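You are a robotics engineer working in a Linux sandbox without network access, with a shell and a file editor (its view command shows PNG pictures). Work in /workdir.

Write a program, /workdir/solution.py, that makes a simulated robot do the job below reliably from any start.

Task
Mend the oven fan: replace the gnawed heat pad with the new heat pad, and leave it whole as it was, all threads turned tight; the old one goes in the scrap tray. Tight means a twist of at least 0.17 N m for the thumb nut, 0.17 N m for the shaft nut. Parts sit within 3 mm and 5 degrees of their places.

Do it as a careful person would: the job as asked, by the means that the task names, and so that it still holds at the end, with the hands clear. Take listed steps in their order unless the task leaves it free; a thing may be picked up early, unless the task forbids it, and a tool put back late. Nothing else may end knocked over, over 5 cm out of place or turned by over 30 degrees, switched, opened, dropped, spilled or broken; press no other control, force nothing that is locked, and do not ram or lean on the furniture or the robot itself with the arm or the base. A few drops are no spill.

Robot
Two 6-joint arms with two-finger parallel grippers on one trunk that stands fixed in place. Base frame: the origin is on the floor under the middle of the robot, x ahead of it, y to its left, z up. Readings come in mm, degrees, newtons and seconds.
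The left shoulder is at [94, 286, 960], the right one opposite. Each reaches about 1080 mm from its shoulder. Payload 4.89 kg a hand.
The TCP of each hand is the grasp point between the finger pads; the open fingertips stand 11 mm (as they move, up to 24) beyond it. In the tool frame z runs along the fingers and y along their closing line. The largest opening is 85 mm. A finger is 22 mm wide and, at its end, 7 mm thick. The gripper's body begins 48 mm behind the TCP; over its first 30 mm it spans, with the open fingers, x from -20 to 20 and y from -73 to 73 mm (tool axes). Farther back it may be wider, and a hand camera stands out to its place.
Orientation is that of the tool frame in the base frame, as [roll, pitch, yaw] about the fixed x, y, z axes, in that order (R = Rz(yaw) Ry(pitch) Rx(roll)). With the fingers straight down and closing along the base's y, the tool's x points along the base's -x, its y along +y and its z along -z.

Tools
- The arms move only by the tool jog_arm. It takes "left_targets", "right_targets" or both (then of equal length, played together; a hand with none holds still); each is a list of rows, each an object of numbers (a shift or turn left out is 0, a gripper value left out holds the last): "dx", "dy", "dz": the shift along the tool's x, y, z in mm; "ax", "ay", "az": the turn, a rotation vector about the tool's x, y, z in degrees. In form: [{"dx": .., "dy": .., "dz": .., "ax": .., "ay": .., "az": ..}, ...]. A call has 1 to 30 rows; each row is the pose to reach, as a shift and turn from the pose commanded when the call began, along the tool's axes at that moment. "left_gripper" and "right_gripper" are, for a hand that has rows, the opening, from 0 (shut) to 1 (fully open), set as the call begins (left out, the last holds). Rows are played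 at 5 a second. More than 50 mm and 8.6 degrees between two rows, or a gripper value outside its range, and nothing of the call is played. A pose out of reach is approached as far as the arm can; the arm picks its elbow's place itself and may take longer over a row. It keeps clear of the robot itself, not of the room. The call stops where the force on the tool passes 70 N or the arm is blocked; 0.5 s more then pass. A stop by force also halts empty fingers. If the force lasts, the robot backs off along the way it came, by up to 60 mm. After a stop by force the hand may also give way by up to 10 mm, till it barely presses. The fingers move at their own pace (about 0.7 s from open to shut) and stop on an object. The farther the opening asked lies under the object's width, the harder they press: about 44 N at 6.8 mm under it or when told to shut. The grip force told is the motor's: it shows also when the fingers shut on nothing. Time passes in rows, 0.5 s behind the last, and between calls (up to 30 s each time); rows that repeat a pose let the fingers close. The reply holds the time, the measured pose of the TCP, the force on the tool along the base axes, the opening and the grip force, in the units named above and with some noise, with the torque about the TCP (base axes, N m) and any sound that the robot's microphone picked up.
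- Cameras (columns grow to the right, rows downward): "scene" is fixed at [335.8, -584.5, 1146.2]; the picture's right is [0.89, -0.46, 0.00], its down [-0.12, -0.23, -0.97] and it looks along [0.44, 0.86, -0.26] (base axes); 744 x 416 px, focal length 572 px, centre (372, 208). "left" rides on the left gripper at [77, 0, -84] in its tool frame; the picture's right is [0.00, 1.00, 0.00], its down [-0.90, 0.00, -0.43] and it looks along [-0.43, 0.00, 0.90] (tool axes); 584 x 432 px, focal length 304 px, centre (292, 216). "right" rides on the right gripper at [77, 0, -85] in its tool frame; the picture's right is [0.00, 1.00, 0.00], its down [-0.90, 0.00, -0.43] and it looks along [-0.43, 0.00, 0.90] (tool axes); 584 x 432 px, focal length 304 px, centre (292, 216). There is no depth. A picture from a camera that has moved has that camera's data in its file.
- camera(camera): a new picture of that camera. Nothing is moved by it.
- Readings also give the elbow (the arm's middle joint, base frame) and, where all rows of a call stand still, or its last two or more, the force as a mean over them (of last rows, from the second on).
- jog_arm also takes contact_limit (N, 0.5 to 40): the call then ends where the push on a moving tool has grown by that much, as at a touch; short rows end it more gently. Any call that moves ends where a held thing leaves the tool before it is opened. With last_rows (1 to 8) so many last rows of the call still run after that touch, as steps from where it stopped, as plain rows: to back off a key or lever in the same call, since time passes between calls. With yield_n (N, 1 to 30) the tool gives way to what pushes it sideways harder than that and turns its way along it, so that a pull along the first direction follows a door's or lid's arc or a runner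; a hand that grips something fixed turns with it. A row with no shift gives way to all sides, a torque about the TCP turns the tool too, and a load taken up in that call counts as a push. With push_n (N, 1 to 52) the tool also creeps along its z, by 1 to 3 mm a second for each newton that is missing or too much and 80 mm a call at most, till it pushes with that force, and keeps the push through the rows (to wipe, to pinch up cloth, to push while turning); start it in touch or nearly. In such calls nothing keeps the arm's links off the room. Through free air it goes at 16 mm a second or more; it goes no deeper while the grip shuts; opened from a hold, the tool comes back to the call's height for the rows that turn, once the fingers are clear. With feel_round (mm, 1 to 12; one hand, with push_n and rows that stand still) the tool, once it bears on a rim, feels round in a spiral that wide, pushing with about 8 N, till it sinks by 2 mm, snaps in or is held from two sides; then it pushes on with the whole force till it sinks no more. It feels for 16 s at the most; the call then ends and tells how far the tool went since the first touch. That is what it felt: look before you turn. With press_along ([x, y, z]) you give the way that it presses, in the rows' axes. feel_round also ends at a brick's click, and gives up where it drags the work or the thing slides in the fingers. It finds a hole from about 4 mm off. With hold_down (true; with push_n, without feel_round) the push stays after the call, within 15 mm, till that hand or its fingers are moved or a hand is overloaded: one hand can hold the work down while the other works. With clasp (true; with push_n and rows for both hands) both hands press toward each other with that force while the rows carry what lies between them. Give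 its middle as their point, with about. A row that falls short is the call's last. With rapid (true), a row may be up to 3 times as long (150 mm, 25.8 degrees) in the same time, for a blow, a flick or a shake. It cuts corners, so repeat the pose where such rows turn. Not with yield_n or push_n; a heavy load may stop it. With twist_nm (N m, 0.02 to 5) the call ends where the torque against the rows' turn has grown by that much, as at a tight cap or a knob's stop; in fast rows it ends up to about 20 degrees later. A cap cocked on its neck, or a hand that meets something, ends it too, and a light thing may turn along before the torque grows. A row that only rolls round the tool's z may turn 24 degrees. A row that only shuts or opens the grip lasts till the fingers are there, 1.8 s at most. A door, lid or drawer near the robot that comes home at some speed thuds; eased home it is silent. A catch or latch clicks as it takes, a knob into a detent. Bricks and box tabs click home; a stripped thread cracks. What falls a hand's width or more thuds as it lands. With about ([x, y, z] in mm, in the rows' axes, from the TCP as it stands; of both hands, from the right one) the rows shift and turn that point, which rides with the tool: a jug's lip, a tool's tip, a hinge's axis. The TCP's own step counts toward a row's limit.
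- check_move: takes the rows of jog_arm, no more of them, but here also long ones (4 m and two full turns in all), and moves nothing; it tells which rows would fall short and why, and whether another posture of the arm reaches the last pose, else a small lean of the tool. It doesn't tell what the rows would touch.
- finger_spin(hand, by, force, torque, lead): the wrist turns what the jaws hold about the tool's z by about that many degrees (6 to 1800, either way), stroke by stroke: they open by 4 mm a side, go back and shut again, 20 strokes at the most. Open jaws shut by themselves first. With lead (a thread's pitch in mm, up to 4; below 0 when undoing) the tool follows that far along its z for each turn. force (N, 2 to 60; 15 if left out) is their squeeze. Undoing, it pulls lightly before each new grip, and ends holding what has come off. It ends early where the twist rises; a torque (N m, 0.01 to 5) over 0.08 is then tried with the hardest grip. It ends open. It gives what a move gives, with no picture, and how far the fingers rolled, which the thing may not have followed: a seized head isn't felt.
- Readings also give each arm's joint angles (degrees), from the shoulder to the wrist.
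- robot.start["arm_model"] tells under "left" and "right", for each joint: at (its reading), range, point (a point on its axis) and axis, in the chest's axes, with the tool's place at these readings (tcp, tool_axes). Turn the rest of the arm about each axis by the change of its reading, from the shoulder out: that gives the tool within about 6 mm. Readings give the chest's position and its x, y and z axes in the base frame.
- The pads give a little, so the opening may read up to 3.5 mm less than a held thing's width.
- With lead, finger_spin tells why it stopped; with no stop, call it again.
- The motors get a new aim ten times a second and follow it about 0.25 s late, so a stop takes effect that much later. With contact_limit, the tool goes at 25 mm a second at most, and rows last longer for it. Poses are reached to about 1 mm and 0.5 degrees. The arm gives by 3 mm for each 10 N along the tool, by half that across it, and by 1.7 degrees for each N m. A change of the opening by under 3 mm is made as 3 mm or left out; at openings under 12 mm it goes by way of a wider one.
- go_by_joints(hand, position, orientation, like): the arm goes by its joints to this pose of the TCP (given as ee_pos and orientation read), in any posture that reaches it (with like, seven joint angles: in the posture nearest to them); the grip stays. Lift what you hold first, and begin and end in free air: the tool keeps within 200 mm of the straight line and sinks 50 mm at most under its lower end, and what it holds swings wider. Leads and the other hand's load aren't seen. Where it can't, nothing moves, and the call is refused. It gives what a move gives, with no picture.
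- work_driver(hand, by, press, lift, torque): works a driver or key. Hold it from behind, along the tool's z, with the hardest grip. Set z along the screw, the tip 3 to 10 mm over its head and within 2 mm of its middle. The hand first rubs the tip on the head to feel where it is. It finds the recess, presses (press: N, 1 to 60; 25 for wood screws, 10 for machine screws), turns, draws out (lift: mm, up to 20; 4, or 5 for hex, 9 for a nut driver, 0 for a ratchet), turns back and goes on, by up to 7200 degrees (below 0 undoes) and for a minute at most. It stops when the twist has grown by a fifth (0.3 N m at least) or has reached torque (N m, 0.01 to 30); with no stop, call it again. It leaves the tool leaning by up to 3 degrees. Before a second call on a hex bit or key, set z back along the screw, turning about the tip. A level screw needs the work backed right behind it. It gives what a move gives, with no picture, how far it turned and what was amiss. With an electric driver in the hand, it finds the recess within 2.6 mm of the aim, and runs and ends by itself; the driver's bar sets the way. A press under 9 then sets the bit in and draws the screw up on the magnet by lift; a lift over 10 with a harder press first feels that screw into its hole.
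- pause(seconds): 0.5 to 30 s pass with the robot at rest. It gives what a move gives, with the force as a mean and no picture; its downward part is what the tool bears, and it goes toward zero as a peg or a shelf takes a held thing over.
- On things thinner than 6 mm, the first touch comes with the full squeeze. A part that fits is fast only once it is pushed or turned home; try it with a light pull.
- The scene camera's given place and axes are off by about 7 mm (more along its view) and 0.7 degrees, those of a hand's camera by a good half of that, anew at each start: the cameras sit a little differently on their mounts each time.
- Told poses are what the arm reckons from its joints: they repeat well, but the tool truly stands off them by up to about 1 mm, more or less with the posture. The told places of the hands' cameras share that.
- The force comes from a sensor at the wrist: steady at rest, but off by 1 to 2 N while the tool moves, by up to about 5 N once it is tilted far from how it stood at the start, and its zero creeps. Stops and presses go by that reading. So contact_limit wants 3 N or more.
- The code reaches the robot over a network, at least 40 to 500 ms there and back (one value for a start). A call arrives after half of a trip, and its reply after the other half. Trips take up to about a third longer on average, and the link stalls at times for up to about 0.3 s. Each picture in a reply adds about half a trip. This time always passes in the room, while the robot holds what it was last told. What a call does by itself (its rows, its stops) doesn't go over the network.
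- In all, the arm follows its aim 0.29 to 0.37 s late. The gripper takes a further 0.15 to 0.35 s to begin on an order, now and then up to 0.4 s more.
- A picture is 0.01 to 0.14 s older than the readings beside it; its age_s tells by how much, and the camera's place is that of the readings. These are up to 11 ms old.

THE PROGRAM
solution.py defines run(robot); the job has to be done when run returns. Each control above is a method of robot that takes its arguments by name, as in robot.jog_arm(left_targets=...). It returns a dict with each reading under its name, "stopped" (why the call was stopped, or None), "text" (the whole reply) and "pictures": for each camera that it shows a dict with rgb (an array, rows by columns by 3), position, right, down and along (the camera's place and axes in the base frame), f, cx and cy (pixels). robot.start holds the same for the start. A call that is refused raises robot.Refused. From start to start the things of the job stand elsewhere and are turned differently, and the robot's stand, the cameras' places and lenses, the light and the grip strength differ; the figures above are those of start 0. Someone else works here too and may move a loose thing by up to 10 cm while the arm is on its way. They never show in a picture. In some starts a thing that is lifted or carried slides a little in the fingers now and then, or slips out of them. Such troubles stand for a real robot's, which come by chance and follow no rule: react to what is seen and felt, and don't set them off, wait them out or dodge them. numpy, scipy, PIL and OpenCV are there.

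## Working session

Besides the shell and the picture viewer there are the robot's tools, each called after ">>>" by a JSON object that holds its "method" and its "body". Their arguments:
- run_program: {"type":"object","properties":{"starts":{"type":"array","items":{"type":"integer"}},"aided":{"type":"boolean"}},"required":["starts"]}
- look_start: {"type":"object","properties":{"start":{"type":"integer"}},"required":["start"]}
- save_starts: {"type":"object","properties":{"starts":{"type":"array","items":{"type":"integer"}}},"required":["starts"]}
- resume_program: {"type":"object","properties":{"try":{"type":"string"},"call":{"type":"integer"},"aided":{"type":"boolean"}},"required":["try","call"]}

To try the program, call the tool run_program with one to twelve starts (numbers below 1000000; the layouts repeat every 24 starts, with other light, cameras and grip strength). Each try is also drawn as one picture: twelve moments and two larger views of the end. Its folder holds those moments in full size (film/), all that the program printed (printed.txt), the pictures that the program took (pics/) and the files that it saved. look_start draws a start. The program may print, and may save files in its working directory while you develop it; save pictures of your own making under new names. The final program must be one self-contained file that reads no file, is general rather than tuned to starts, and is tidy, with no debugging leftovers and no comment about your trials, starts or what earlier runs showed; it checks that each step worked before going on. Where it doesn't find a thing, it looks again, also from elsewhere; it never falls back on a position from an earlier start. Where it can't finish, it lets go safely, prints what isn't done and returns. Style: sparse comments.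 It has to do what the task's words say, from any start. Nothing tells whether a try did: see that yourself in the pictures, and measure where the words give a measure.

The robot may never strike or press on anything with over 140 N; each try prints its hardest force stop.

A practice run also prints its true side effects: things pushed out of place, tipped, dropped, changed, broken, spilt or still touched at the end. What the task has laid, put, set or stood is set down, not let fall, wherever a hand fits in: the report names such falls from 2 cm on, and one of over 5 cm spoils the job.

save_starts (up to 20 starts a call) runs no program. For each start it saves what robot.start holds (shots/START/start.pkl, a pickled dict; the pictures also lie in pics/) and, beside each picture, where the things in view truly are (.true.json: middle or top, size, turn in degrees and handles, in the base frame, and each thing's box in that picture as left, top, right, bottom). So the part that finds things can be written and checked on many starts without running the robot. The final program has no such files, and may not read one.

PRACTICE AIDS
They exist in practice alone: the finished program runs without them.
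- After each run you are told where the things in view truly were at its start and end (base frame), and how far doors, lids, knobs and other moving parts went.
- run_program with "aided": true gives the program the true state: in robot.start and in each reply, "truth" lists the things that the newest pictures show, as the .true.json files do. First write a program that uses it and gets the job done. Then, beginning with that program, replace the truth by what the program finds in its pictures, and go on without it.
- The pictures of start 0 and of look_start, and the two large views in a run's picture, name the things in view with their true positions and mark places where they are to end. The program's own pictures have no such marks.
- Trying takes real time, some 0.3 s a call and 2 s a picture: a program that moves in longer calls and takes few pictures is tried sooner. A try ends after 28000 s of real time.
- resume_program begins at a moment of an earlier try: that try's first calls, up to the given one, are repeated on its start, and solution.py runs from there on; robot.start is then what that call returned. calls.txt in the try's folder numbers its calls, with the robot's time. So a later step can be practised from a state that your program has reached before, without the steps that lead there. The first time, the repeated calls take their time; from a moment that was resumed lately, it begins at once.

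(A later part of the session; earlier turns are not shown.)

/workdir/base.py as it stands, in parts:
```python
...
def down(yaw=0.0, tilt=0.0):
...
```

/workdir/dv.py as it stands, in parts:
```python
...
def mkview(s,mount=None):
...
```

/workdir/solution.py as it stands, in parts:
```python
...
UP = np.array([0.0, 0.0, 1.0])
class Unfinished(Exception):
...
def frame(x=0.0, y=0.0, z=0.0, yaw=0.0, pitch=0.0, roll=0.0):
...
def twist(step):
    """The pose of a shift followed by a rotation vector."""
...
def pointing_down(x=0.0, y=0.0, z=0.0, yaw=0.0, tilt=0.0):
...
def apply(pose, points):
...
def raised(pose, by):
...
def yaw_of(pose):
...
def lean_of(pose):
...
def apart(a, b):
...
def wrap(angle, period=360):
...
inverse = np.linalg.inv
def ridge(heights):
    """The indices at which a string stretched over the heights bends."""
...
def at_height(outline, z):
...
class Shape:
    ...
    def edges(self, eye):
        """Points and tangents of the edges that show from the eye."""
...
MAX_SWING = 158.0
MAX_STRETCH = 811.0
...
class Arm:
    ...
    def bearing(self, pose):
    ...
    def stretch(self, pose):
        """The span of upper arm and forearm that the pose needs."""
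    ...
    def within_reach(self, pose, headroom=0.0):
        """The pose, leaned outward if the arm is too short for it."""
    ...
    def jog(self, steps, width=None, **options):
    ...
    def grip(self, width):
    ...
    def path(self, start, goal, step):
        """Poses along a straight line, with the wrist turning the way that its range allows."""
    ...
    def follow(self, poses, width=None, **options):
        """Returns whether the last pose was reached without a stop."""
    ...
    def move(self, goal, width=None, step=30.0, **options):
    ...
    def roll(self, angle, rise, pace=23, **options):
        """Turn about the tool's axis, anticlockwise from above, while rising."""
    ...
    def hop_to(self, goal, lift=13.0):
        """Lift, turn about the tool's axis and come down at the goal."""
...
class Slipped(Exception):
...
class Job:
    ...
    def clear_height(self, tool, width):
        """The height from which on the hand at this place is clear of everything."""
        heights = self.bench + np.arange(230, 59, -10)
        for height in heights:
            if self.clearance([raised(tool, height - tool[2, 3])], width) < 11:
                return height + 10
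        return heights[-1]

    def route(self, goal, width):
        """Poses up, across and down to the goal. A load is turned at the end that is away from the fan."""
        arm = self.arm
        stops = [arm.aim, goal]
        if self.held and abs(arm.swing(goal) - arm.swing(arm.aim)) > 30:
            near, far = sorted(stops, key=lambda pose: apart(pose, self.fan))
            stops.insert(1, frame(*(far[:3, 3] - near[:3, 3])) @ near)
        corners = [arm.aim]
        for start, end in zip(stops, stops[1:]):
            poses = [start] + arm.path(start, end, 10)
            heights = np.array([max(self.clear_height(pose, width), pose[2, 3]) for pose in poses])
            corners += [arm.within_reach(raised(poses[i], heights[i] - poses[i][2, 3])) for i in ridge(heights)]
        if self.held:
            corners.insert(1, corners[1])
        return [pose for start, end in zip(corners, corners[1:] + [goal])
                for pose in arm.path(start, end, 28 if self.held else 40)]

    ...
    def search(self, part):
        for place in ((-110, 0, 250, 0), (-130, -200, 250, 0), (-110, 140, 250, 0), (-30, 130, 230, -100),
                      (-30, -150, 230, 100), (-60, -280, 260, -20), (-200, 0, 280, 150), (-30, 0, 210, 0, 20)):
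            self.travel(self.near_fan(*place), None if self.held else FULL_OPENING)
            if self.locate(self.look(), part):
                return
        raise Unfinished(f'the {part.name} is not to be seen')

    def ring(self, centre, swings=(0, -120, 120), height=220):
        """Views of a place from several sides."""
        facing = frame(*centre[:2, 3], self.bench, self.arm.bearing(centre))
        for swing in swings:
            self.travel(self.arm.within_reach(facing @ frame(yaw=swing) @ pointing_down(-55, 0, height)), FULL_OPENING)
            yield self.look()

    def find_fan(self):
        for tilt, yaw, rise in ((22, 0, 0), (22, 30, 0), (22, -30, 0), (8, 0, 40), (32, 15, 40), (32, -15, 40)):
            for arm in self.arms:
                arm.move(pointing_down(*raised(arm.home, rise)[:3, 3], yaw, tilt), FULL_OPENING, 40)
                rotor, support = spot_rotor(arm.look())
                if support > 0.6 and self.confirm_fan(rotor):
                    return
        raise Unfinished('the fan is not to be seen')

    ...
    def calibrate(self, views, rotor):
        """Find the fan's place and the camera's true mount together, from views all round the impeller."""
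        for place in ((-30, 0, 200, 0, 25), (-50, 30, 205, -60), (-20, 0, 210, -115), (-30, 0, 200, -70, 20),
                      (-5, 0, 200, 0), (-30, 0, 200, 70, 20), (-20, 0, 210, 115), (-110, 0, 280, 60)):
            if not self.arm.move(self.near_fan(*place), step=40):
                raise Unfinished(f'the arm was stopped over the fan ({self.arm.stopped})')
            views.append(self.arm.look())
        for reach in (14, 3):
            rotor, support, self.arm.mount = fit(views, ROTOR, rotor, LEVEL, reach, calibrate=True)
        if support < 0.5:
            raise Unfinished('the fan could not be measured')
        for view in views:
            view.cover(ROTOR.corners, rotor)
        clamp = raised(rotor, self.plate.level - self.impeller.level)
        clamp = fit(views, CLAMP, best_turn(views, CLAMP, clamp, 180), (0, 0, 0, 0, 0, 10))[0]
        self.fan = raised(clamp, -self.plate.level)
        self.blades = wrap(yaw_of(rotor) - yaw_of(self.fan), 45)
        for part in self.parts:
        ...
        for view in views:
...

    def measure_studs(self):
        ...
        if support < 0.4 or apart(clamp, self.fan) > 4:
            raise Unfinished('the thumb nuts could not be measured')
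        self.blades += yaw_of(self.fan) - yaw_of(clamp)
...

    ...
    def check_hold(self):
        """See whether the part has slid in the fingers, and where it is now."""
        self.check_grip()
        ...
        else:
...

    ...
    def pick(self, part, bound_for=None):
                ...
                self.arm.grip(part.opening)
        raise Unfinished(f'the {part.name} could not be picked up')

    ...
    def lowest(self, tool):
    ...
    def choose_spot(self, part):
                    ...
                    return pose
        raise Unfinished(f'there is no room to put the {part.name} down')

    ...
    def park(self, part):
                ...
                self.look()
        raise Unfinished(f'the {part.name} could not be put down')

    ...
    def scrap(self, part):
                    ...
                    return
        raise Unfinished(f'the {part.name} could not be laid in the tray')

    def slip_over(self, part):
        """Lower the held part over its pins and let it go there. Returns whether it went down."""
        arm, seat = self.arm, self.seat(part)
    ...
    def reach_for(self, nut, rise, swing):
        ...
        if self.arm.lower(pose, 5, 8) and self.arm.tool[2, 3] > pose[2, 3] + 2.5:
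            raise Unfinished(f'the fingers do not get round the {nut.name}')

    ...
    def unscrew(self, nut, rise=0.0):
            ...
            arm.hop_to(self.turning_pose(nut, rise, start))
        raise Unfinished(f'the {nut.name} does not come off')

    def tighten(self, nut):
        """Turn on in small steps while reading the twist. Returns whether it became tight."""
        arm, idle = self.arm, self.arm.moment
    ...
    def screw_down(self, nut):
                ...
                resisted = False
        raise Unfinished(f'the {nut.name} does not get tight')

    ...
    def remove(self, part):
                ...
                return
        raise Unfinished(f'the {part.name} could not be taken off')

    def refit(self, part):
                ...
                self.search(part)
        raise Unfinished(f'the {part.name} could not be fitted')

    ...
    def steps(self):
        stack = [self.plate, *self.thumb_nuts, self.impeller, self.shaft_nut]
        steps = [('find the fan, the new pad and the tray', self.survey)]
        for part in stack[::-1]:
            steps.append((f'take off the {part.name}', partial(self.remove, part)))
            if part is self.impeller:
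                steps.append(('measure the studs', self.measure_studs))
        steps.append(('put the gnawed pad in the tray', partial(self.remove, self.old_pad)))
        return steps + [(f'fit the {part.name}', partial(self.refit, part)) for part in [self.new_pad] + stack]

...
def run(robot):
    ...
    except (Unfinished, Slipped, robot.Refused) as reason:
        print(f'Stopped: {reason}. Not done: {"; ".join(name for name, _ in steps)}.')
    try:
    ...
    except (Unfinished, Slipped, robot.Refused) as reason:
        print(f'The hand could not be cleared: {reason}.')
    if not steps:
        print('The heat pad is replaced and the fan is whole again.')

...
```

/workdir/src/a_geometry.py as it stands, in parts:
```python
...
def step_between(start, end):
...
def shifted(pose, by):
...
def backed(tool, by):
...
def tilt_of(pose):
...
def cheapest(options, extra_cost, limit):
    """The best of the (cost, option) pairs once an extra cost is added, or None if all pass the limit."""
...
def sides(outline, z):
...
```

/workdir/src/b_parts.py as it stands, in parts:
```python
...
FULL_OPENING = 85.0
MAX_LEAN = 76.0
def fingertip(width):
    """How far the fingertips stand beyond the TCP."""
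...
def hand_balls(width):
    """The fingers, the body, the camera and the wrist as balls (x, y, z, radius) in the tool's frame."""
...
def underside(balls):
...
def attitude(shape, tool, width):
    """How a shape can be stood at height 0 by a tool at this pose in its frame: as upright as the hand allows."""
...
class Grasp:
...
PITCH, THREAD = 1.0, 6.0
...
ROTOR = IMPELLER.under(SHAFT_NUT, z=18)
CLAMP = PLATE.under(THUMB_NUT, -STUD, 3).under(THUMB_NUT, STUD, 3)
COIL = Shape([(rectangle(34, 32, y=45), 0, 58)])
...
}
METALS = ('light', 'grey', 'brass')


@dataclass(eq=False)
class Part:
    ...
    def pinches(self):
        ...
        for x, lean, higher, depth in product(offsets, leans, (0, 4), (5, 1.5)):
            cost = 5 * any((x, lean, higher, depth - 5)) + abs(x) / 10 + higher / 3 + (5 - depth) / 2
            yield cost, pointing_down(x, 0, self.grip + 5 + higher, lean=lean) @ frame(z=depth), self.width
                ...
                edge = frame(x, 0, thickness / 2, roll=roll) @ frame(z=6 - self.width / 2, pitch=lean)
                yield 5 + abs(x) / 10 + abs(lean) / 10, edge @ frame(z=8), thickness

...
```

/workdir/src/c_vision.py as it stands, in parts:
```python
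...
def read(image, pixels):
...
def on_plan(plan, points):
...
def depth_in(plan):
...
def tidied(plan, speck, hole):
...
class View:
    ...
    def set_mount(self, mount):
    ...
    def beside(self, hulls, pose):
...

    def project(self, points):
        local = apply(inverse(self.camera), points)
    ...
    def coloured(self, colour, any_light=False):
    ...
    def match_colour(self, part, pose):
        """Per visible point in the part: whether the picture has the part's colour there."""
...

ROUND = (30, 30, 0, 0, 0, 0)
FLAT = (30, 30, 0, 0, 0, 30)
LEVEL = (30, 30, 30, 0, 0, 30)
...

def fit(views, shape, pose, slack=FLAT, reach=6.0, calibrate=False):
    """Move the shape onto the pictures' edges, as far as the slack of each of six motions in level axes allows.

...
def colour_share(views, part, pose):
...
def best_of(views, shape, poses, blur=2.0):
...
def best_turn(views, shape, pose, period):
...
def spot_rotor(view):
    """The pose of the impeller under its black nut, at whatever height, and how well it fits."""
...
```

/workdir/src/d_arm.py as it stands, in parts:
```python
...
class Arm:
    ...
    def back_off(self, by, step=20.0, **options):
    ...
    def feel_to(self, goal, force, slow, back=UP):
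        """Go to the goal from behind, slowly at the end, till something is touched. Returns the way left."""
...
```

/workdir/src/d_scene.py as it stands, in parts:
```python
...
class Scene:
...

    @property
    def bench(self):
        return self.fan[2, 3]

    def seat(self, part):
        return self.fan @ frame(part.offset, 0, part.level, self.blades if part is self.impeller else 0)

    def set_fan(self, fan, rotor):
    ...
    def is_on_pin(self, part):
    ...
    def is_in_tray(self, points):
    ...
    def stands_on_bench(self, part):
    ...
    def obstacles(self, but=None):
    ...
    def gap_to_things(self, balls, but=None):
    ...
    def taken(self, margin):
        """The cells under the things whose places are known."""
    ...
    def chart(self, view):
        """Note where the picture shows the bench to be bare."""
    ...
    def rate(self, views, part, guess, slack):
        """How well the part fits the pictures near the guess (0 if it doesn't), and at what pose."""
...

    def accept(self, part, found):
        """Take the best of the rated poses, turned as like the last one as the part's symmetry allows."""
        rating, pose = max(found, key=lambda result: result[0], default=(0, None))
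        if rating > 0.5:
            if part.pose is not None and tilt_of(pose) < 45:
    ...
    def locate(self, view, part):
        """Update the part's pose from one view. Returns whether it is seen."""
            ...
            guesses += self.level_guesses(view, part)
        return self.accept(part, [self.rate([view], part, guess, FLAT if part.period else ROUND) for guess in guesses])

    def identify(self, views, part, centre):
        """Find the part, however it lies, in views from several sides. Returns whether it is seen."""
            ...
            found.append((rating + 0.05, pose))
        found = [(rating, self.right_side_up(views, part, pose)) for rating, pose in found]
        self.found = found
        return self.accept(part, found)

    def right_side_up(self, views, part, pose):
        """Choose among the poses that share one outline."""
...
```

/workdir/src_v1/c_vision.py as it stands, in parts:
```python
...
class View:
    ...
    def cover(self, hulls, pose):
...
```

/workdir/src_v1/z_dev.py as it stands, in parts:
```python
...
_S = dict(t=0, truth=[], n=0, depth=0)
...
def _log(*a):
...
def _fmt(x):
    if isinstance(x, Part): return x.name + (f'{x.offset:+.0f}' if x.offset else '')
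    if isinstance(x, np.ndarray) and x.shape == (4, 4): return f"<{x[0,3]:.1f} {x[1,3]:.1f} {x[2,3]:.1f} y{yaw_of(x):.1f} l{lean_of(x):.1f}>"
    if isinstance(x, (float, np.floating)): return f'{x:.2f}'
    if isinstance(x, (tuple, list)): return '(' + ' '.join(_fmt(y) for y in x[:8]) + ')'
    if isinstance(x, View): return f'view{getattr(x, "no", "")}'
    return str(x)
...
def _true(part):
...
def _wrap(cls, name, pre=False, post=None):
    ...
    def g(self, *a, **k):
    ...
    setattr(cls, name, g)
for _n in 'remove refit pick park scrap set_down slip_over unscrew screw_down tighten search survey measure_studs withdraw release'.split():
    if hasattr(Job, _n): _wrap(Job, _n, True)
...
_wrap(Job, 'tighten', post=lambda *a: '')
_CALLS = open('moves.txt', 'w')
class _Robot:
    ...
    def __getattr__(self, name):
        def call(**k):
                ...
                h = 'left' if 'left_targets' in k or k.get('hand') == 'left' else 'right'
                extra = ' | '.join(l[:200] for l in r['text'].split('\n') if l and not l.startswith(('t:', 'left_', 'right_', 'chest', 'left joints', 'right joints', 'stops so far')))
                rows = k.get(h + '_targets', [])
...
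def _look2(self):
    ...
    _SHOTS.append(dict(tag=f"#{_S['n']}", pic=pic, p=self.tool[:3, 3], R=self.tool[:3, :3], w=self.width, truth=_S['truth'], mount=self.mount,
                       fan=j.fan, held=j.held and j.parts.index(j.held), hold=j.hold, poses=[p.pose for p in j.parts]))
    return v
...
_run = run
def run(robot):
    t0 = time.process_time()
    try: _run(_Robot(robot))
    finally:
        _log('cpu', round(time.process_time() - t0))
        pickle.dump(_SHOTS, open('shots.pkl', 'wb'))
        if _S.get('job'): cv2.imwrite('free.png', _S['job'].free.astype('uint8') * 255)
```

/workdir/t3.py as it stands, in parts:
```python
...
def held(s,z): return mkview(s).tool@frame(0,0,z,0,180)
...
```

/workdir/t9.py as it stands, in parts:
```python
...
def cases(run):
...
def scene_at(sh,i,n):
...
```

```bash
cd /workdir; python - <<'E'
s=open('src/c_vision.py').read()
s=s.replace('''    def project(self''','''    def cover(self, shape, pose):
        self.clear *= self.beside(shape.hulls, pose)

    def project(self''')
open('src/c_vision.py','w').write(s)
s=open('src/d_scene.py').read()
s=s.replace("found = [(rating, self.right_side_up(views, part, pose)) for rating, pose in found]\n        self.found = found\n        return self.accept(part, found)",
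"found = [(rating, self.right_side_up(views, part, pose)) for rating, pose in found]\n        return self.accept(part, [(rating - 0.06 * (tilt_of(pose) > 120), pose) for rating, pose in found], 0.65)")
s=s.replace("def accept(self, part, found):","def accept(self, part, found, least):").replace("rating > 0.5","rating > least")
s=s.replace("        return self.accept(part, [self.rate([view], part, guess, FLAT if part.period else ROUND) for guess in guesses])",
"        return self.accept(part, [self.rate([view], part, guess, part.slack) for guess in guesses], 0.5)")
s=s.replace('''    def identify(self''','''    def may_be_there(self, view, part):
        """Like locate, but content with a part that known things hide."""
        view.screens = self.obstacles(part)
        return len(view.match_colour(part, part.pose)) < 50 or self.locate(view, part)

    def identify(self''')
open('src/d_scene.py','w').write(s)
s=open('src/c_vision.py').read()
a=s.index('ROUND = ('); b=s.index('def fit(')
blk=s[a:b]; s=s[:a]+s[b:]
open('src/c_vision.py','w').write(s)
s=open('src/b_parts.py').read()
s=s.replace("METALS = ('light', 'grey', 'brass')\n","METALS = ('light', 'grey', 'brass')\n\n# How far a fit may shift a shape along, and turn it about, three level axes.\n"+blk.rstrip()+"\n")
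s=s.replace('''    @property
    def guide''','''    @property
    def slack(self):
        return ROUND if self.is_nut else FLAT

    @property
    def guide''')
s=s.replace("cost = 5 * any(","cost = 8 * any(").replace("yield 5 + abs(x)","yield 8 + abs(x)")
open('src/b_parts.py','w').write(s)
s=open('src/c_vision.py').read()
s=s.replace("as far as the slack of each of six motions in level axes allows.","as far as the slack allows.")
open('src/c_vision.py','w').write(s)
s=open('t9.py').read()
s=s.replace("NAMES=","_acc=Scene.accept\ndef _a2(self,part,found,least):\n    self.found=found; return _acc(self,part,found,least)\nScene.accept=_a2\nNAMES=",1)
open('t9.py','w').write(s)
E
cat > src/e_job.py <<'E'


# The job

TIGHT, TIGHT_ENOUGH = 0.28, 0.22


class Job:
    def __init__(self, robot):
        self.arms = [Arm(robot, 'left'), Arm(robot, 'right')]
        self.arm = self.arms[0]
        self.scene = Scene()
        self.held = None        # the part in the hand,
        self.grasp = None       # and how it is held

    # Moving about

    def near_fan(self, ahead, aside, height, swing=0.0, lean=0.0):
        """A tool pose, given along and across the arm's bearing to the fan."""
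        facing = frame(*self.scene.fan[:3, 3], self.arm.bearing(self.scene.fan))
        return self.arm.within_reach(facing @ pointing_down(ahead, aside, height, swing, lean))

    def clear_height(self, tool, width):
        """The height from which on the hand at this place is clear of everything."""
        balls, bench = self.arm.balls(tool, width), self.scene.bench
        if self.held:
            load = apply(self.load_at(tool), self.held.shape.samples[::3, :3])
            balls = np.vstack([balls, np.c_[load, np.zeros(len(load))]])
        for height in bench + np.arange(230, 49, -10):
            lifted = balls + (0, 0, height - tool[2, 3], 0)
            if self.scene.gap(lifted) < 11 or underside(lifted) < bench + 25:
                break
        return height + 10

    def route(self, goal, width):
        """Poses up, across and down to the goal. A load is turned at the end that is away from the fan."""
        arm = self.arm
        stops = [arm.aim, goal]
        if self.held and abs(arm.swing(goal) - arm.swing(arm.aim)) > 30:
            near, far = sorted(stops, key=lambda pose: apart(pose, self.scene.fan))
            stops.insert(1, arm.within_reach(shifted(near, (far - near)[:3, 3])))
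        corners = [arm.aim]
        for start, end in zip(stops, stops[1:]):
            poses = [start] + arm.path(start, end, 10)
            heights = np.array([max(self.clear_height(pose, width), pose[2, 3]) for pose in poses])
            corners += [arm.within_reach(raised(poses[i], heights[i] - poses[i][2, 3])) for i in ridge(heights)]
        if self.held:
            corners.insert(1, corners[1])
        return [pose for start, end in zip(corners, corners[1:] + [goal])
                for pose in arm.path(start, end, 28 if self.held else 40)]

    def travel(self, goal, width=None):
        arm = self.arm
        arrived = arm.follow(self.route(goal, max(arm.width, width or 0)), width)
        self.check_grip()
        if not arrived:
            reason = arm.stopped
            arm.rise(30)
            raise Unfinished(f'the arm was stopped on its way ({reason})')

    def strain(self, tool, grasp, but=None):
        """How ill the hand fits in at this pose, and on its way there."""
        arm, scene = self.arm, self.scene
        swing = arm.swing(tool)
        if abs(swing) > MAX_SWING or arm.stretch(tool) > MAX_STRETCH:
            return np.inf
        shut, wide = (arm.balls(tool, width) for width in (grasp.width, grasp.opening))
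        swept = np.vstack([wide - np.r_[by * tool[:3, 2], 0] for by in (0, 20, 45, 75)])
        gap = min(scene.gap(swept, but), scene.gap_to_things(shut, but) + 3)
        sunk = scene.bench + 1.2 - min(underside(shut), underside(wide))
        turn = abs(swing - arm.swing(arm.aim)) if self.held else 0
        return 8 * max(0, sunk) + 3 * max(0, 6 - gap) + max(0, 25 - gap) / 4 + abs(swing) / 60 + turn / 40

    # Seeing

    def look(self):
        view = self.arm.look()
        if self.held:
            view.cover(self.held.shape, self.load_at(view.tool))
        self.scene.chart(view)
        return view

    def look_from(self, tools):
        views = []
        for tool in tools:
            self.travel(tool, None if self.held else FULL_OPENING)
            views.append(self.look())
        return views

    def ring(self, centre, height, swings):
        """Views of a place from several sides."""
        facing = frame(*centre[:2, 3], self.scene.bench, self.arm.bearing(centre))
        tools = [facing @ frame(yaw=swing) @ pointing_down(-60, 0, height) for swing in swings]
        return self.look_from(self.arm.within_reach(raised(tool, max(0, self.clear_height(tool, 85) - tool[2, 3])))
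                              for tool in tools)

    def search(self, part):
        """Look for the part where it was last, then round the fan, and make sure of it from close by."""
        scene = self.scene
        places = [self.near_fan(ahead, aside, 0) for ahead, aside in ((0, 0), (-50, -190), (-50, 190), (-50, -330))]
        for place in places if part.pose is None else [part.pose] + places:
            if on_plan(scene.inland, place[None, :3, 3]) > 0:
                views = self.ring(place, 230, (-120, 0, 120))
                if scene.identify(views, part, place):
                    views = self.ring(part.pose, max(130, part.pose[2, 3] - scene.bench + 100), (135, 45, -45, -135))
                    if scene.identify(views, part, part.pose):
                        return
        raise Unfinished(f'the {part.name} is not to be seen')

    def find_fan(self):
        for lean, yaw, rise in ((22, 0, 0), (22, 30, 0), (22, -30, 0), (8, 0, 40), (32, 15, 40), (32, -15, 40)):
            for arm in self.arms:
                arm.move(pointing_down(*raised(arm.home, rise)[:3, 3], yaw, lean), FULL_OPENING, 40)
                rotor, support = spot_rotor(arm.look())
                if support > 0.6 and self.confirm_fan(rotor):
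                    return
        raise Unfinished('the fan is not to be seen')

    def confirm_fan(self, rotor):
        scene = self.scene
        self.arm, idle = sorted(self.arms, key=lambda arm: arm.stretch(pointing_down(*rotor[:3, 3])))
        idle.move(pointing_down(450, idle.side * 340, idle.home[2, 3]), step=40)
        scene.fan = raised(rotor, -scene.impeller.level)
        self.arm.move(self.near_fan(-100, 0, 270, 0, 10), FULL_OPENING, 40)
        view = self.arm.look()
        rotor, support = spot_rotor(view)
        if support > 0.55:
            scene.fan = raised(rotor, -scene.impeller.level)
            self.calibrate([view], rotor)
        return support > 0.55

    def calibrate(self, views, rotor):
        """Find the fan's place and the camera's true mount together, from views all round the impeller."""
        arm, scene = self.arm, self.scene
        for place in ((-30, 0, 200, 0, 25), (-50, 30, 205, -60), (-20, 0, 210, -115), (-30, 0, 200, -70, 20),
                      (-5, 0, 200, 0), (-30, 0, 200, 70, 20), (-20, 0, 210, 115), (-110, 0, 280, 60)):
            if not arm.move(self.near_fan(*place), step=40):
                raise Unfinished(f'the arm was stopped over the fan ({arm.stopped})')
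            views.append(arm.look())
        for reach in (14, 3):
            rotor, support, arm.mount = fit(views, ROTOR, rotor, LEVEL, reach, calibrate=True)
        if support < 0.5:
            raise Unfinished('the fan could not be measured')
        for view in views:
            view.cover(ROTOR, rotor)
        clamp = raised(rotor, scene.plate.level - scene.impeller.level)
        clamp = fit(views, CLAMP, best_turn(views, CLAMP, clamp, 180), (0, 0, 0, 0, 0, 10))[0]
        fan = raised(clamp, -scene.plate.level)
        scene.set_fan(min(fan, fan @ frame(yaw=180), key=lambda pose: pose[0, 1]), rotor)
        for view in views:
            view.set_mount(arm.mount)
            scene.chart(view)

    def measure_studs(self):
        """With the impeller off, the line of the thumb nuts and the side of the coil show."""
        scene = self.scene
        views = self.look_from(self.near_fan(0, 0, 185, swing) for swing in (-80, 0, 80))
        clamp, support, _ = fit(views, CLAMP, scene.seat(scene.plate), FLAT)
        if support < 0.4 or apart(clamp, scene.fan) > 4:
            raise Unfinished('the thumb nuts could not be measured')

        def bench_at_coil(fan):
            points = apply(fan, 0.8 * COIL.rim + COIL.middle + (0, 9, 0))[None]
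            return sum(read(view.coloured('bench'), view.project(points)).sum() for view in views)

        fan = frame(*(scene.fan + clamp)[:2, 3] / 2, scene.bench, yaw_of(clamp))
        scene.set_fan(min(fan, fan @ frame(yaw=180), key=bench_at_coil), scene.seat(scene.impeller))

    def seat_error(self, part):
        """How far off its seat the part is seen to be, as (aside, up, turned)."""
        views, seat = [self.look()], self.scene.seat(part)
        if part.is_nut:
            start = best_of(views, part.shape, [raised(seat, by) for by in range(-2, 15)])
            pose, support, _ = fit(views, part.shape, start, (0, 0.5, 5, 0, 0, 0), 3)
        else:
            pose, support, _ = fit(views, part.shape, seat, (5, 5, 5, 5, 5, 5))
        if support < 0.35 or colour_share(views, part, pose) < 0.5:
            return np.inf, np.inf, np.inf
        error = step_between(seat, pose)
        return norm(error[:2]), abs(error[2]), norm(error[3:])

    def is_seated(self, part):
        return np.less(self.seat_error(part), (2.8, 2.4, 3.5)).all()

    # Holding

    def load_at(self, tool):
        return tool @ inverse(self.grasp.tool)

    def tool_for(self, pose, headroom=30):
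        return self.arm.within_reach(pose @ self.grasp.tool, headroom)

    def holds_squarely(self):
        return lean_of(self.grasp.tool) < (12 if self.held.is_nut else 18)

    def take(self, part, pose, width):
        self.held, self.grasp = part, Grasp(inverse(pose) @ self.arm.tool, width, width + (8 if part.is_nut else 14))
        part.pose, part.fitted = None, False

    def release(self):
        part, self.held = self.held, None
        pose = self.load_at(self.arm.tool)
        part.pose = frame(*pose[:3, 3], yaw_of(pose))
        self.arm.grip(self.grasp.opening)

    def check_grip(self):
        part = self.held
        if part and (self.arm.width < self.grasp.width - 6 or 'left the tool' in self.arm.stopped):
            self.release()
            raise Slipped(f'the {part.name} slipped out of the fingers')

    def check_hold(self):
        """See whether the part has slid in the fingers, and where it is now."""
        self.check_grip()
        view, shape = self.arm.look(), self.held.shape
        believed = self.load_at(view.tool)
        if self.held.is_nut:
            slid, slack, least = [raised(believed, -z) for z in range(-4, 11)], (0, 0, 3, 0, 0, 0), 3.5
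        else:
            pivot = view.tool @ frame(z=fingertip(view.width) - 8)
            slid = [pivot @ frame(x, 0, z, pitch=pitch) @ inverse(pivot) @ believed
                    for x, z, pitch in product((0, -3, 3, -6, 6), (0, -3, 3, 6), (0, -5, 5, -10, 10))]
            slack, least = (8, 8, 8, 8, 8, 8), 1.5
        fits = [fit([view], shape, start, slack, 4)[:2] for start in (believed, best_of([view], shape, slid, 2.5))]
        pose, support = max(fits, key=lambda result: result[1])
        points = shape.edges(apply(inverse(pose), view.camera[:3, 3]))[0]
        moved = norm(view.project(apply(pose, points)) - view.project(apply(believed, points)), axis=1).mean()
        if support > 0.3 and moved > least:
            self.grasp.tool = inverse(pose) @ view.tool
        return moved > least

    # Picking up

    def choose_grasp(self, part, bound_for, failed):
        arm = self.arm

        def trouble(grasp):
            wanted = part.pose @ grasp.tool
            tool = arm.within_reach(wanted, 20)
            if bound_for is not None and lean_of(grasp.tool) < 20:
                if abs(arm.swing(bound_for @ grasp.tool)) > MAX_SWING - 10:
                    return np.inf
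            again = sum(20 * np.exp(-norm(step_between(tool, other) / (15, 15, 15, 20, 20, 20))) for other in failed)
            return self.strain(tool, grasp, part) + norm(step_between(wanted, tool)[3:]) + again

        leans = [lean_of(part.pose @ grasp.tool) for _, grasp in part.grasps]
        grasp = cheapest([(cost + lean / 6, grasp) for (cost, grasp), lean in zip(part.grasps, leans)
                          if lean < MAX_LEAN], trouble, 130)
        if grasp is None:
            raise Unfinished(f'the {part.name} lies where the hand does not fit')
        return Grasp(inverse(part.pose) @ arm.within_reach(part.pose @ grasp.tool, 20), grasp.width, grasp.opening)

    def approach(self, part, grasp):
        """Bring the open fingers round the part, looking on the way. Returns whether all was as expected."""
        for distance, tolerance in ((75, 25), (24, 5), (0, 3)):
            expected = part.pose
            goal = self.arm.within_reach(backed(expected @ grasp.tool, distance))
            if distance == 75:
                self.travel(goal, grasp.opening)
            elif self.arm.feel_to(goal, 4, 12 * (distance == 0), -goal[:3, 2]) > 2.5:
                return False
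            if not self.scene.may_be_there(self.look(), part):
                return False
            if abs(step_between(expected, part.pose)).max() > tolerance:
                return False
        return True

    def grab(self, part, grasp):
        """Shut the fingers and draw the part out. Returns whether it came along."""
        arm, start = self.arm, self.arm.aim
        arm.grip(grasp.width - 12)
        if abs(arm.width - grasp.width) > 4:
            return False
        on_pin = self.scene.is_on_pin(part)
        pose = fit([arm.look()], part.shape, part.pose, part.slack, 8)[0]
        self.take(part, pose, grasp.width)
        if on_pin:
            free = arm.rise(max(5, self.scene.bench + part.guide + 3 - pose[2, 3]), 5, contact_limit=15)
        else:
            free = arm.back_off(20, 5, contact_limit=15)
        self.check_grip()
        if not free:
            arm.feel_to(start, 15, 3)
            self.release()
        return free

    def pick(self, part, bound_for):
        arm, failed = self.arm, []
        for _ in range(8):
            pose, grasp = part.pose, self.choose_grasp(part, bound_for, failed)
            if self.approach(part, grasp) and self.grab(part, grasp):
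                return
            arm.grip(grasp.opening)
            arm.back_off(max(0, 75 + (arm.aim - pose @ grasp.tool)[:3, 3] @ arm.aim[:3, 2]))
            if not self.scene.locate(self.look(), part) or abs(step_between(pose, part.pose)).max() < 3:
                failed.append(pose @ grasp.tool)
                self.search(part)
        raise Unfinished(f'the {part.name} could not be picked up')

    def fetch(self, part, bound_for=None):
        if part.is_nut and self.scene.is_on_pin(part) and tilt_of(part.pose) < 15:
            self.unscrew(part)
        else:
            self.pick(part, bound_for)

    # Setting down

    def choose_spot(self, part):
        """A bare place for the held part, near its seat and away from the bench's edges."""
        arm, scene, grasp = self.arm, self.scene, self.grasp
        stood = attitude(part.shape, grasp.tool, grasp.width)
        stood = np.eye(4) if stood is None else stood
        room = depth_in(tidied(scene.bare, 5, 3) & ~scene.taken(8))
        grid = np.mgrid[-390:391:15, -390:391:15].reshape(2, -1).T
        places = at_height(grid + scene.seat(part)[:2, 3], scene.bench)
        costs = norm(grid, axis=1) + (3 if part.is_nut else 1) * np.maximum(0, 120 - on_plan(scene.inland, places))
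        options = []
        for yaw in yaw_of(self.load_at(arm.tool)) + np.arange(0, 360, 30):
            spare = np.min([on_plan(room, places + frame(yaw=yaw)[:3, 0] * x) - radius for x, radius in part.room], 0)
            total = costs / 12 + np.maximum(0, 15 - spare) / 3 + 2 * np.maximum(0, -spare)
            options += [(total[i], (places[i], yaw)) for i in np.flatnonzero(spare > -10)]

        def trouble(spot):
            tool = frame(*spot[0], spot[1]) @ stood @ grasp.tool
            return np.inf if arm.stretch(raised(tool, 70)) > MAX_STRETCH else self.strain(tool, grasp)

        spot = cheapest(options, trouble, 100)
        if spot is None:
            raise Unfinished(f'there is no room to put the {part.name} down')
        return frame(*spot[0], spot[1]) @ stood

    def set_down(self, pose):
        """Returns whether the held part came to rest at the pose's height; if so it is let go and looked at."""
        arm, part = self.arm, self.held
        self.travel(self.tool_for(raised(pose, 38), 0))
        self.check_hold()
        tool = self.tool_for(pose)
        tool = raised(tool, part.shape.lowest(pose) - part.shape.lowest(self.load_at(tool)))
        arm.move(raised(tool, 22), step=15)
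        short = arm.feel_to(raised(tool, -6), 4, 14) - 6
        self.check_grip()
        if short > 7:
            arm.rise(30)
            return False
        self.release()
        part.pose[2, 3] = pose[2, 3]
        arm.back_off(60)
        if tilt_of(pose) > 8 or not self.scene.locate(self.look(), part):
            self.search(part)
        return True

    def park(self, part):
        for _ in range(4):
            if self.set_down(self.choose_spot(part)):
                return
            self.ring(self.arm.tool, 230, (-60, 60))
        raise Unfinished(f'the {part.name} could not be put down')

    def lay_in_tray(self, part):
        tray = self.scene.tray

        def trouble(place):
            tool = self.tool_for(tray.pose @ place)
            return self.strain(tool, self.grasp) + tilt_of(self.load_at(tool))

        places = [(np.hypot(x, y) / 10, frame(x, y, 4, yaw)) for x, y, yaw in product((0, -8, 8), (0, -8, 8), (0, 180))]
        for _ in range(4):
            expected, place = tray.pose, cheapest(places, trouble, np.inf)
            if place is None:
                break
            self.travel(self.tool_for(raised(expected @ place, 90), 0))
            if not self.scene.locate(self.look(), tray):
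                self.search(tray)
            elif abs(step_between(expected, tray.pose)).max() < 8 and self.set_down(tray.pose @ place):
                return
        raise Unfinished(f'the {part.name} could not be laid in the tray')

    def slip_over(self, part):
        """Lower the held part over its pins and let it go there. Returns whether it went down."""
        arm, grasp = self.arm, self.grasp
        rest = raised(self.scene.seat(part), THREAD * part.is_nut)
        turns = range(0, 360, 15) if part.is_nut else (0, 180) if part is self.scene.new_pad else (0,)
        rest = cheapest([(0, rest @ frame(yaw=yaw)) for yaw in turns],
                        lambda pose: self.strain(raised(pose, 10) @ grasp.tool, grasp), np.inf)
        if rest is None:
            return False
        over = raised(rest, self.scene.bench + part.guide + 11 - rest[2, 3])
        for attempt in range(3):
            self.travel(over @ grasp.tool)
            if self.check_hold():
                arm.move(over @ grasp.tool)
            tool = rest @ grasp.tool
            short = arm.feel_to(raised(tool, -4), 5, 18 if part.is_nut else 12) - 4
            self.check_grip()
            if short > 3 and (part.is_nut or attempt):
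                arm.jog([np.zeros(6)] * 2, push_n=8, feel_round=4 + attempt, press_along=list(-UP @ arm.aim[:3, :3]))
                self.check_grip()
            if arm.tool[2, 3] < tool[2, 3] + 3:
                self.release()
                return True
            arm.rise((over @ grasp.tool - arm.tool)[2, 3], 8)
        return False

    # Threads

    def stroke_ends(self, nut):
        """The swings between which a nut is turned; at both, open fingers clear the plate's flanges."""
        swings = np.arange(-164, 165, 2)
        if nut.offset:
            across = self.arm.bearing(self.scene.seat(nut)) + swings - yaw_of(self.scene.fan)
            swings = swings[abs(wrap(across, 180)) > 50]
        return [swings[abs(swings - end).argmin()] for end in (-150, 150)]

    def turning_pose(self, nut, rise, swing):
        seat = self.scene.seat(nut)
        tool = pointing_down(*seat[:3, 3], self.arm.bearing(seat) + swing)
        return raised(tool, rise + nut.grip + fingertip(nut.width))

    def grip_nut(self, nut):
        self.arm.grip(nut.width - 12)
        if abs(self.arm.width - nut.width) > 4:
            self.arm.grip(nut.width + 15)
            raise Slipped(f'the {nut.name} is not between the fingers')

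    def loosen_grip(self, nut):
        self.arm.grip(nut.width + 8)

    def lifts_freely(self):
        start, force = self.arm.tool[2, 3], self.arm.force[2]
        self.arm.jog([(0, 0, -3, 0, 0, 0)] * 3)
        if self.arm.tool[2, 3] - start > 1.5 and force - self.arm.force[2] < 2.5:
            return True
        self.arm.jog([(0, 0, 3, 0, 0, 0)])
        return False

    def unscrew(self, nut):
        arm, seat, (start, end) = self.arm, self.scene.seat(nut), self.stroke_ends(nut)
        advance, rise = PITCH * (end - start) / 360, np.clip((nut.pose - seat)[2, 3], 0, THREAD)
        self.travel(self.turning_pose(nut, rise + 26, start), nut.width + 10)
        if arm.feel_to(self.turning_pose(nut, rise, start), 5, 8) > 2.5:
            raise Unfinished(f'the fingers do not get round the {nut.name}')
        for _ in range(round(2 * THREAD / advance)):
            self.grip_nut(nut)
            arm.roll(end - start, min(advance, THREAD - rise))
            rise = min(rise + advance, THREAD)
            if rise > THREAD - 1.5 and self.lifts_freely():
                pose = frame(*seat[:2, 3], arm.tool[2, 3] - nut.grip - fingertip(nut.width), yaw_of(arm.tool))
                self.take(nut, fit([arm.look()], nut.shape, pose, (0.05, 0.5, 5, 0, 0, 0))[0], nut.width)
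                return
            self.loosen_grip(nut)
            arm.hop_to(self.turning_pose(nut, rise, start))
        raise Unfinished(f'the {nut.name} does not come off')

    def tighten(self, nut):
        """Turn on in small steps while reading the twist. Returns whether it became tight."""
        arm, idle = self.arm, self.arm.moment
        self.grip_nut(nut)
        total = most = 0.0
        while total < 130 and most < TIGHT:
            angle = np.clip((TIGHT - arm.moment + idle) / 0.03, 3, 8)
            arm.jog([(0, 0, 0, 0, 0, angle)] * 3)
            total, most = total + angle, max(most, arm.moment - idle)
        self.loosen_grip(nut)
        return most >= TIGHT_ENOUGH

    def screw_down(self, nut):
        """Turn the nut, which lies on its thread, till it is tight."""
        arm, (end, start) = self.arm, self.stroke_ends(nut)
        advance, rise, resisted = PITCH * (start - end) / 360, THREAD, False
        arm.move(self.turning_pose(nut, rise, arm.swing(arm.aim)), step=5)
        for _ in range(round(2.5 * THREAD / advance)):
            arm.hop_to(self.turning_pose(nut, rise, start))
            if not resisted:
                self.grip_nut(nut)
                arm.jog([(0, 0, 1, 0, 0, 0)])
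                arm.roll(end - start, -min(advance, rise), 23 if rise > 1.5 else 11, twist_nm=0.1)
                resisted, rise = arm.stopped, max(rise - advance, 0)
                self.loosen_grip(nut)
            elif self.tighten(nut):
                return
            else:
                resisted = False
        raise Unfinished(f'the {nut.name} does not get tight')

    # Steps

    def survey(self):
        self.find_fan()
        views = self.look_from(self.near_fan(*place) for place in ((-110, 140, 260), (-110, 0, 260), (-130, -180, 260)))
        for part in (self.scene.tray, self.scene.new_pad):
            if not self.scene.identify(views, part, self.scene.fan):
                self.search(part)

    def remove(self, part):
        for _ in range(8):
            try:
                self.fetch(part)
                self.park(part)
            except Slipped:
                self.search(part)
            if self.scene.stands_on_bench(part):
                return
        raise Unfinished(f'the {part.name} could not be taken off')

    def scrap(self, part):
        for _ in range(8):
            try:
                self.fetch(part)
                if not self.holds_squarely():
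                    self.park(part)
                    continue
                self.lay_in_tray(part)
                if tilt_of(part.pose) < 5 and self.scene.is_in_tray(apply(part.pose, part.shape.corners)):
                    return
            except Slipped:
                self.search(part)
        raise Unfinished(f'the {part.name} could not be scrapped')

    def refit(self, part):
        seat = self.scene.seat(part)
        for _ in range(8):
            try:
                self.fetch(part, None if part.is_nut or part is self.scene.new_pad else seat)
                if not (self.holds_squarely() and self.slip_over(part)):
                    self.park(part)
                    continue
                if part.is_nut:
                    self.screw_down(part)
                self.arm.back_off(35 if part.is_nut else 45, 15)
                if self.is_seated(part):
                    part.pose, part.fitted = seat, True
                    return
            except Slipped:
                pass
            self.search(part)
        raise Unfinished(f'the {part.name} could not be fitted')

    def steps(self):
        scene = self.scene
        stack = [scene.plate, *scene.thumb_nuts, scene.impeller, scene.shaft_nut]
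        steps = [('find the fan, the new pad and the tray', self.survey)]
        for part in stack[::-1]:
            steps.append((f'take off the {part.name}', partial(self.remove, part)))
            if part is scene.impeller:
                steps.append(('measure the studs', self.measure_studs))
        steps.append(('put the gnawed pad in the tray', partial(self.scrap, scene.old_pad)))
        return steps + [(f'fit the {part.name}', partial(self.refit, part)) for part in [scene.new_pad] + stack]

    def withdraw(self):
        if self.held:
            self.park(self.held)
        if self.scene.inland is not None:
            self.arm.grip(self.arm.width + 8)
            self.arm.back_off(40)
            self.travel(self.near_fan(-200, 0, 280), FULL_OPENING)


def run(robot):
    job = Job(robot)
    steps = job.steps()
    try:
        while steps:
            steps[0][1]()
            steps.pop(0)
    except (Unfinished, Slipped, robot.Refused) as reason:
        print(f'Stopped: {reason}. Not done: {"; ".join(name for name, _ in steps)}.')
    try:
        job.withdraw()
    except (Unfinished, Slipped, robot.Refused) as reason:
        print(f'The hand could not be cleared: {reason}.')
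    if not steps:
        print('The heat pad is replaced and the fan is whole again.')
E
python - <<'E'
s=open('/workdir/src/z_dev.py').read()
a=s.index("for _n in 'remove"); b=s.index("_CALLS = ")
s=s[:a]+'''for _n in 'remove refit pick park scrap lay_in_tray set_down slip_over unscrew screw_down tighten search survey measure_studs withdraw release'.split():
    _wrap(Job, _n, True)
_hold = lambda s: step_between(frame(pitch=180), inverse(s.grasp.tool))
_acc = Scene.accept
def _acc2(self, part, found, least):
    r = _acc(self, part, found, least)
    rs = sorted(found, key=lambda x: -x[0]); _S['rs'] = ' '.join([f'{x[0]:.2f}' for x in rs[:1]] + [f'alt {x[0]:.2f}/t{tilt_of(x[1]):.0f}' for x in rs if x[0] > 0.3 and abs(x[1] - rs[0][1])[:3, 2:].max() > 0.9 and (abs(x[1] - rs[0][1])[:3, 3].max() > 6 or abs(x[1] - rs[0][1])[:3, 2].max() > 0.5)][:1])
    return r
Scene.accept = _acc2
_wrap(Scene, 'locate', post=lambda s, v, p, *a: _fmt(p.pose) + ' ' + _S['rs'] + ' ' + _true(p))
_wrap(Scene, 'identify', post=lambda s, v, p, *a: _fmt(p.pose) + ' ' + _S['rs'] + ' ' + _true(p))
_wrap(Job, 'seat_error', post=lambda s, p: _true(p))
_wrap(Job, 'check_hold', post=lambda s: f"{_hold(s)} {_fmt(s.load_at(s.arm.tool))} {_true(s.held)}")
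_wrap(Job, 'take', post=lambda s, p, *a: f"{_hold(s)} w{s.arm.width} {_true(p)}")
_wrap(Job, 'choose_spot', post=lambda *a: '')
_wrap(Job, 'choose_grasp', post=lambda s, p, *a: '')
_wrap(Job, 'calibrate', post=lambda s, *a: f"fan {_fmt(s.scene.fan)} blades {s.scene.blades:.2f} mount {step_between(np.eye(4), s.arm.mount)}")
_wrap(Job, 'measure_studs', post=lambda s: f"fan {_fmt(s.scene.fan)} blades {s.scene.blades:.2f}")
_wrap(Job, 'lifts_freely', post=lambda s: '')
_wrap(Job, 'tighten', post=lambda *a: '')
_route = Job.route
def _route2(self, goal, width):
    r = _route(self, goal, width)
    if self.held: _log('carry', f'{max(self.held.shape.lowest(self.load_at(p)) for p in r) - self.scene.bench:.0f} high', len(r), 'rows, swing', round(self.arm.swing(r[0])), round(self.arm.swing(r[-1])))
    return r
Job.route = _route2
'''+s[b:]
s=s.replace("l{lean_of(x):.1f}>","t{tilt_of(x):.1f}>")
s=s.replace("    if isinstance(x, View)","    if isinstance(x, Grasp): return f'{_fmt(x.tool)} w{x.width:.0f}/{x.opening:.0f}'\n    if isinstance(x, View)")
s=s.replace("'stops so far')","'stops so far', 'hardest press')")
s=s.replace("fan=j.fan, held=j.held and j.parts.index(j.held), hold=j.hold, poses=[p.pose for p in j.parts]","fan=j.scene.fan, held=j.held and j.scene.parts.index(j.held), hold=j.grasp and inverse(j.grasp.tool), poses=[p.pose for p in j.scene.parts]")
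s=s.replace("_S['job'].free.astype('uint8') * 255","_S['job'].scene.bare.astype('uint8') * 155 + _S['job'].scene.top.astype('uint8') * 100")
s=s.replace("    try: _run(_Robot(robot))\n","    try: _run(_Robot(robot))\n    except Exception as e:\n        _log('CRASH', traceback.format_exc()); print('CRASH', repr(e)[:200])\n")
open('/workdir/src/z_dev.py','w').write(s)
E
./build.sh; python -m pyflakes solution.py 2>/dev/null | head
cat > t12.py <<'E'
# offline dry run of the planners
from t9 import *
exec(open('src/e_job.py').read())
class R:
    start=pickle.load(open(glob.glob('/workdir/shots/*/start.pkl')[0],'rb'))
def f(x): return f"<{x[0,3]:.1f} {x[1,3]:.1f} {x[2,3]:.1f} y{yaw_of(x):.0f} t{tilt_of(x):.0f}>"
job=Job(R); arm=job.arm
print(arm.swing(arm.tool),R.start['left_joint angles'],job.arms[1].swing(job.arms[1].tool),R.start['right_joint angles'],len(hand_balls(40)))
for run,idx in (('020_start12',43),('020_start12',52),('020_start18',13),('020_start18',34),('020_start19',28),('020_start19',43),('020_start19',64),('020_start15',13),('020_start16',13),('020_start12',13),('020_start12',22)):
    sh=load(run+'/')
    for name,off,i,at in cases(run):
        if i!=idx: continue
        sc=job.scene=scene_at(sh,i,5); job.held=None
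        part=[p for p in sc.parts if p.name==name and (off is None or p.offset==float(off))][0]
        sc.identify([mkview(sh[i+k]) for k in (0,2,4)],part,at)
        t0=time.time(); n=len(part.grasps); t1=time.time(); g=job.choose_grasp(part,None,[]); t2=time.time(); tool=part.pose@g.tool
        print(run,i,name,f(part.pose),n,'grasp',f(g.tool),g.width,g.opening,'tool',f(tool),f'strain {job.strain(tool,g,part):.1f} swing {arm.swing(tool):.0f}',f'{t1-t0:.1f} {t2-t1:.1f}s')
        arm.aim=arm.tool=tool; job.take(part,part.pose,g.width); arm.aim=arm.tool=backed(tool,20)
        t0=time.time(); spot=job.choose_spot(part); t1=time.time(); r=job.route(job.tool_for(raised(spot,38),0),g.width)
        print('     spot',f(spot),'tool',f(spot@g.tool),f'strain {job.strain(spot@g.tool,job.grasp):.1f} swing {arm.swing(spot@g.tool):.0f}',len(r),round(max(p[2,3] for p in r)),f'{t1-t0:.1f} {time.time()-t1:.1f}s')
E
python t12.py
```

```text
1667 solution.py
19.793326642380315 [19.8, 10.7, 0.0, 82.4, 93.1, 90.0, 19.7] 8.074742147619988 [-8.1, 13.0, 0.0, 86.6, 99.6, 90.0, -8.0] 425
020_start12 43 clamp plate <720.4 268.0 756.0 y85 t180> 608 grasp <24.7 -0.0 -8.2 y180 t15> 56 76 tool <718.0 243.4 764.2 y-95 t165> strain 1.4 swing -86 0.1 0.2s
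     spot <778.7 131.4 814.0 y175 t90> tool <770.7 132.2 838.8 y-5 t105> strain 2.3 swing 3 27 877 0.1 0.2s
020_start12 52 gnawed pad <913.3 120.3 762.1 y78 t19> 1232 grasp <0.0 -0.0 23.3 y-0 t180> 54 74 tool <915.4 127.4 784.2 y78 t161> strain 6.9 swing 83 0.2 0.0s
     spot <883.7 551.4 740.2 y18 t0> tool <883.7 551.4 763.5 y18 t180> strain 2.1 swing -1 35 930 0.1 0.2s
020_start18 13 shaft nut <937.0 351.3 751.4 y-135 t87> 4416 grasp <-21.9 -5.9 10.0 y15 t90> 24 39 tool <926.5 349.0 773.7 y-134 t165> strain 5.3 swing -142 0.1 3.2s
     spot <778.1 336.6 749.0 y-101 t43> tool <778.1 346.4 771.7 y-90 t133> strain 2.6 swing -116 15 871 0.2 0.1s
020_start18 34 thumb nut <842.2 387.2 740.7 y-12 t0> 4320 grasp <0.0 0.0 27.2 y-45 t180> 24 39 tool <842.2 387.2 767.8 y-57 t180> strain 2.5 swing -65 0.1 0.1s
     spot <927.9 418.6 740.7 y-12 t0> tool <927.9 418.6 767.8 y-57 t180> strain 1.1 swing -66 7 806 0.1 0.1s
020_start19 28 thumb nut <810.5 350.9 753.6 y26 t180> 4320 grasp <5.7 1.5 -13.9 y15 t15> 24 39 tool <804.8 349.8 767.5 y11 t165> strain 0.1 swing 7 0.1 1.9s
     spot <813.2 413.1 753.4 y102 t94> tool <810.6 426.2 760.2 y101 t109> strain 1.8 swing 47 32 800 0.2 0.3s
020_start19 43 clamp plate <919.4 345.5 831.7 y92 t8> 608 grasp <-0.0 0.0 24.3 y0 t180> 56 76 tool <919.4 348.8 855.9 y92 t172> strain 4.0 swing 86 0.1 0.0s
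     spot <828.3 630.1 740.1 y62 t0> tool <828.3 630.1 764.4 y62 t180> strain 1.8 swing 38 22 920 0.1 0.2s
020_start19 64 new pad <860.9 268.7 769.8 y-78 t26> 1232 grasp <40.0 0.0 26.7 y-0 t165> 54 74 tool <870.5 221.9 776.2 y-78 t169> strain 4.2 swing -70 0.2 0.4s
     spot <783.3 150.1 740.1 y-78 t0> tool <791.4 110.9 766.8 y-78 t165> strain 1.2 swing -69 9 840 0.0 0.1s
020_start15 13 shaft nut <863.0 222.5 847.6 y0 t5> 4416 grasp <-0.0 0.0 29.2 y60 t180> 24 39 tool <865.6 221.7 876.6 y60 t175> strain 15.6 swing 65 0.1 1.0s
     spot <728.9 351.7 739.6 y-90 t0> tool <728.9 351.7 768.7 y-30 t180> strain 4.1 swing -36 26 930 1.0 0.2s
020_start16 13 shaft nut <872.9 276.0 757.8 y-12 t180> 4416 grasp <-5.1 -2.9 -11.9 y-150 t15> 24 39 tool <877.2 272.1 769.7 y138 t165> strain 7.0 swing 143 0.1 5.6s
     spot <728.0 451.5 754.0 y-69 t94> tool <724.4 462.3 760.7 y108 t109> strain 3.2 swing 47 33 930 0.4 0.3s
020_start12 13 shaft nut <942.0 404.6 740.2 y-1 t0> 4416 grasp <0.0 0.0 29.2 y-105 t180> 24 39 tool <942.0 404.6 769.3 y-106 t180> strain 4.8 swing -113 0.1 0.1s
     spot <778.7 401.4 739.7 y59 t0> tool <778.7 401.4 768.8 y-46 t180> strain 3.4 swing -55 21 850 1.1 0.3s
020_start12 22 impeller <783.6 415.3 740.2 y-130 t0> 960 grasp <0.0 0.0 30.0 y135 t180> 27 42 tool <783.6 415.3 770.1 y5 t180> strain 0.8 swing -5 0.0 0.1s
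     spot <763.7 161.4 740.2 y-160 t0> tool <763.7 161.4 770.1 y-25 t180> strain 0.5 swing -15 17 880 0.0 0.2s
```

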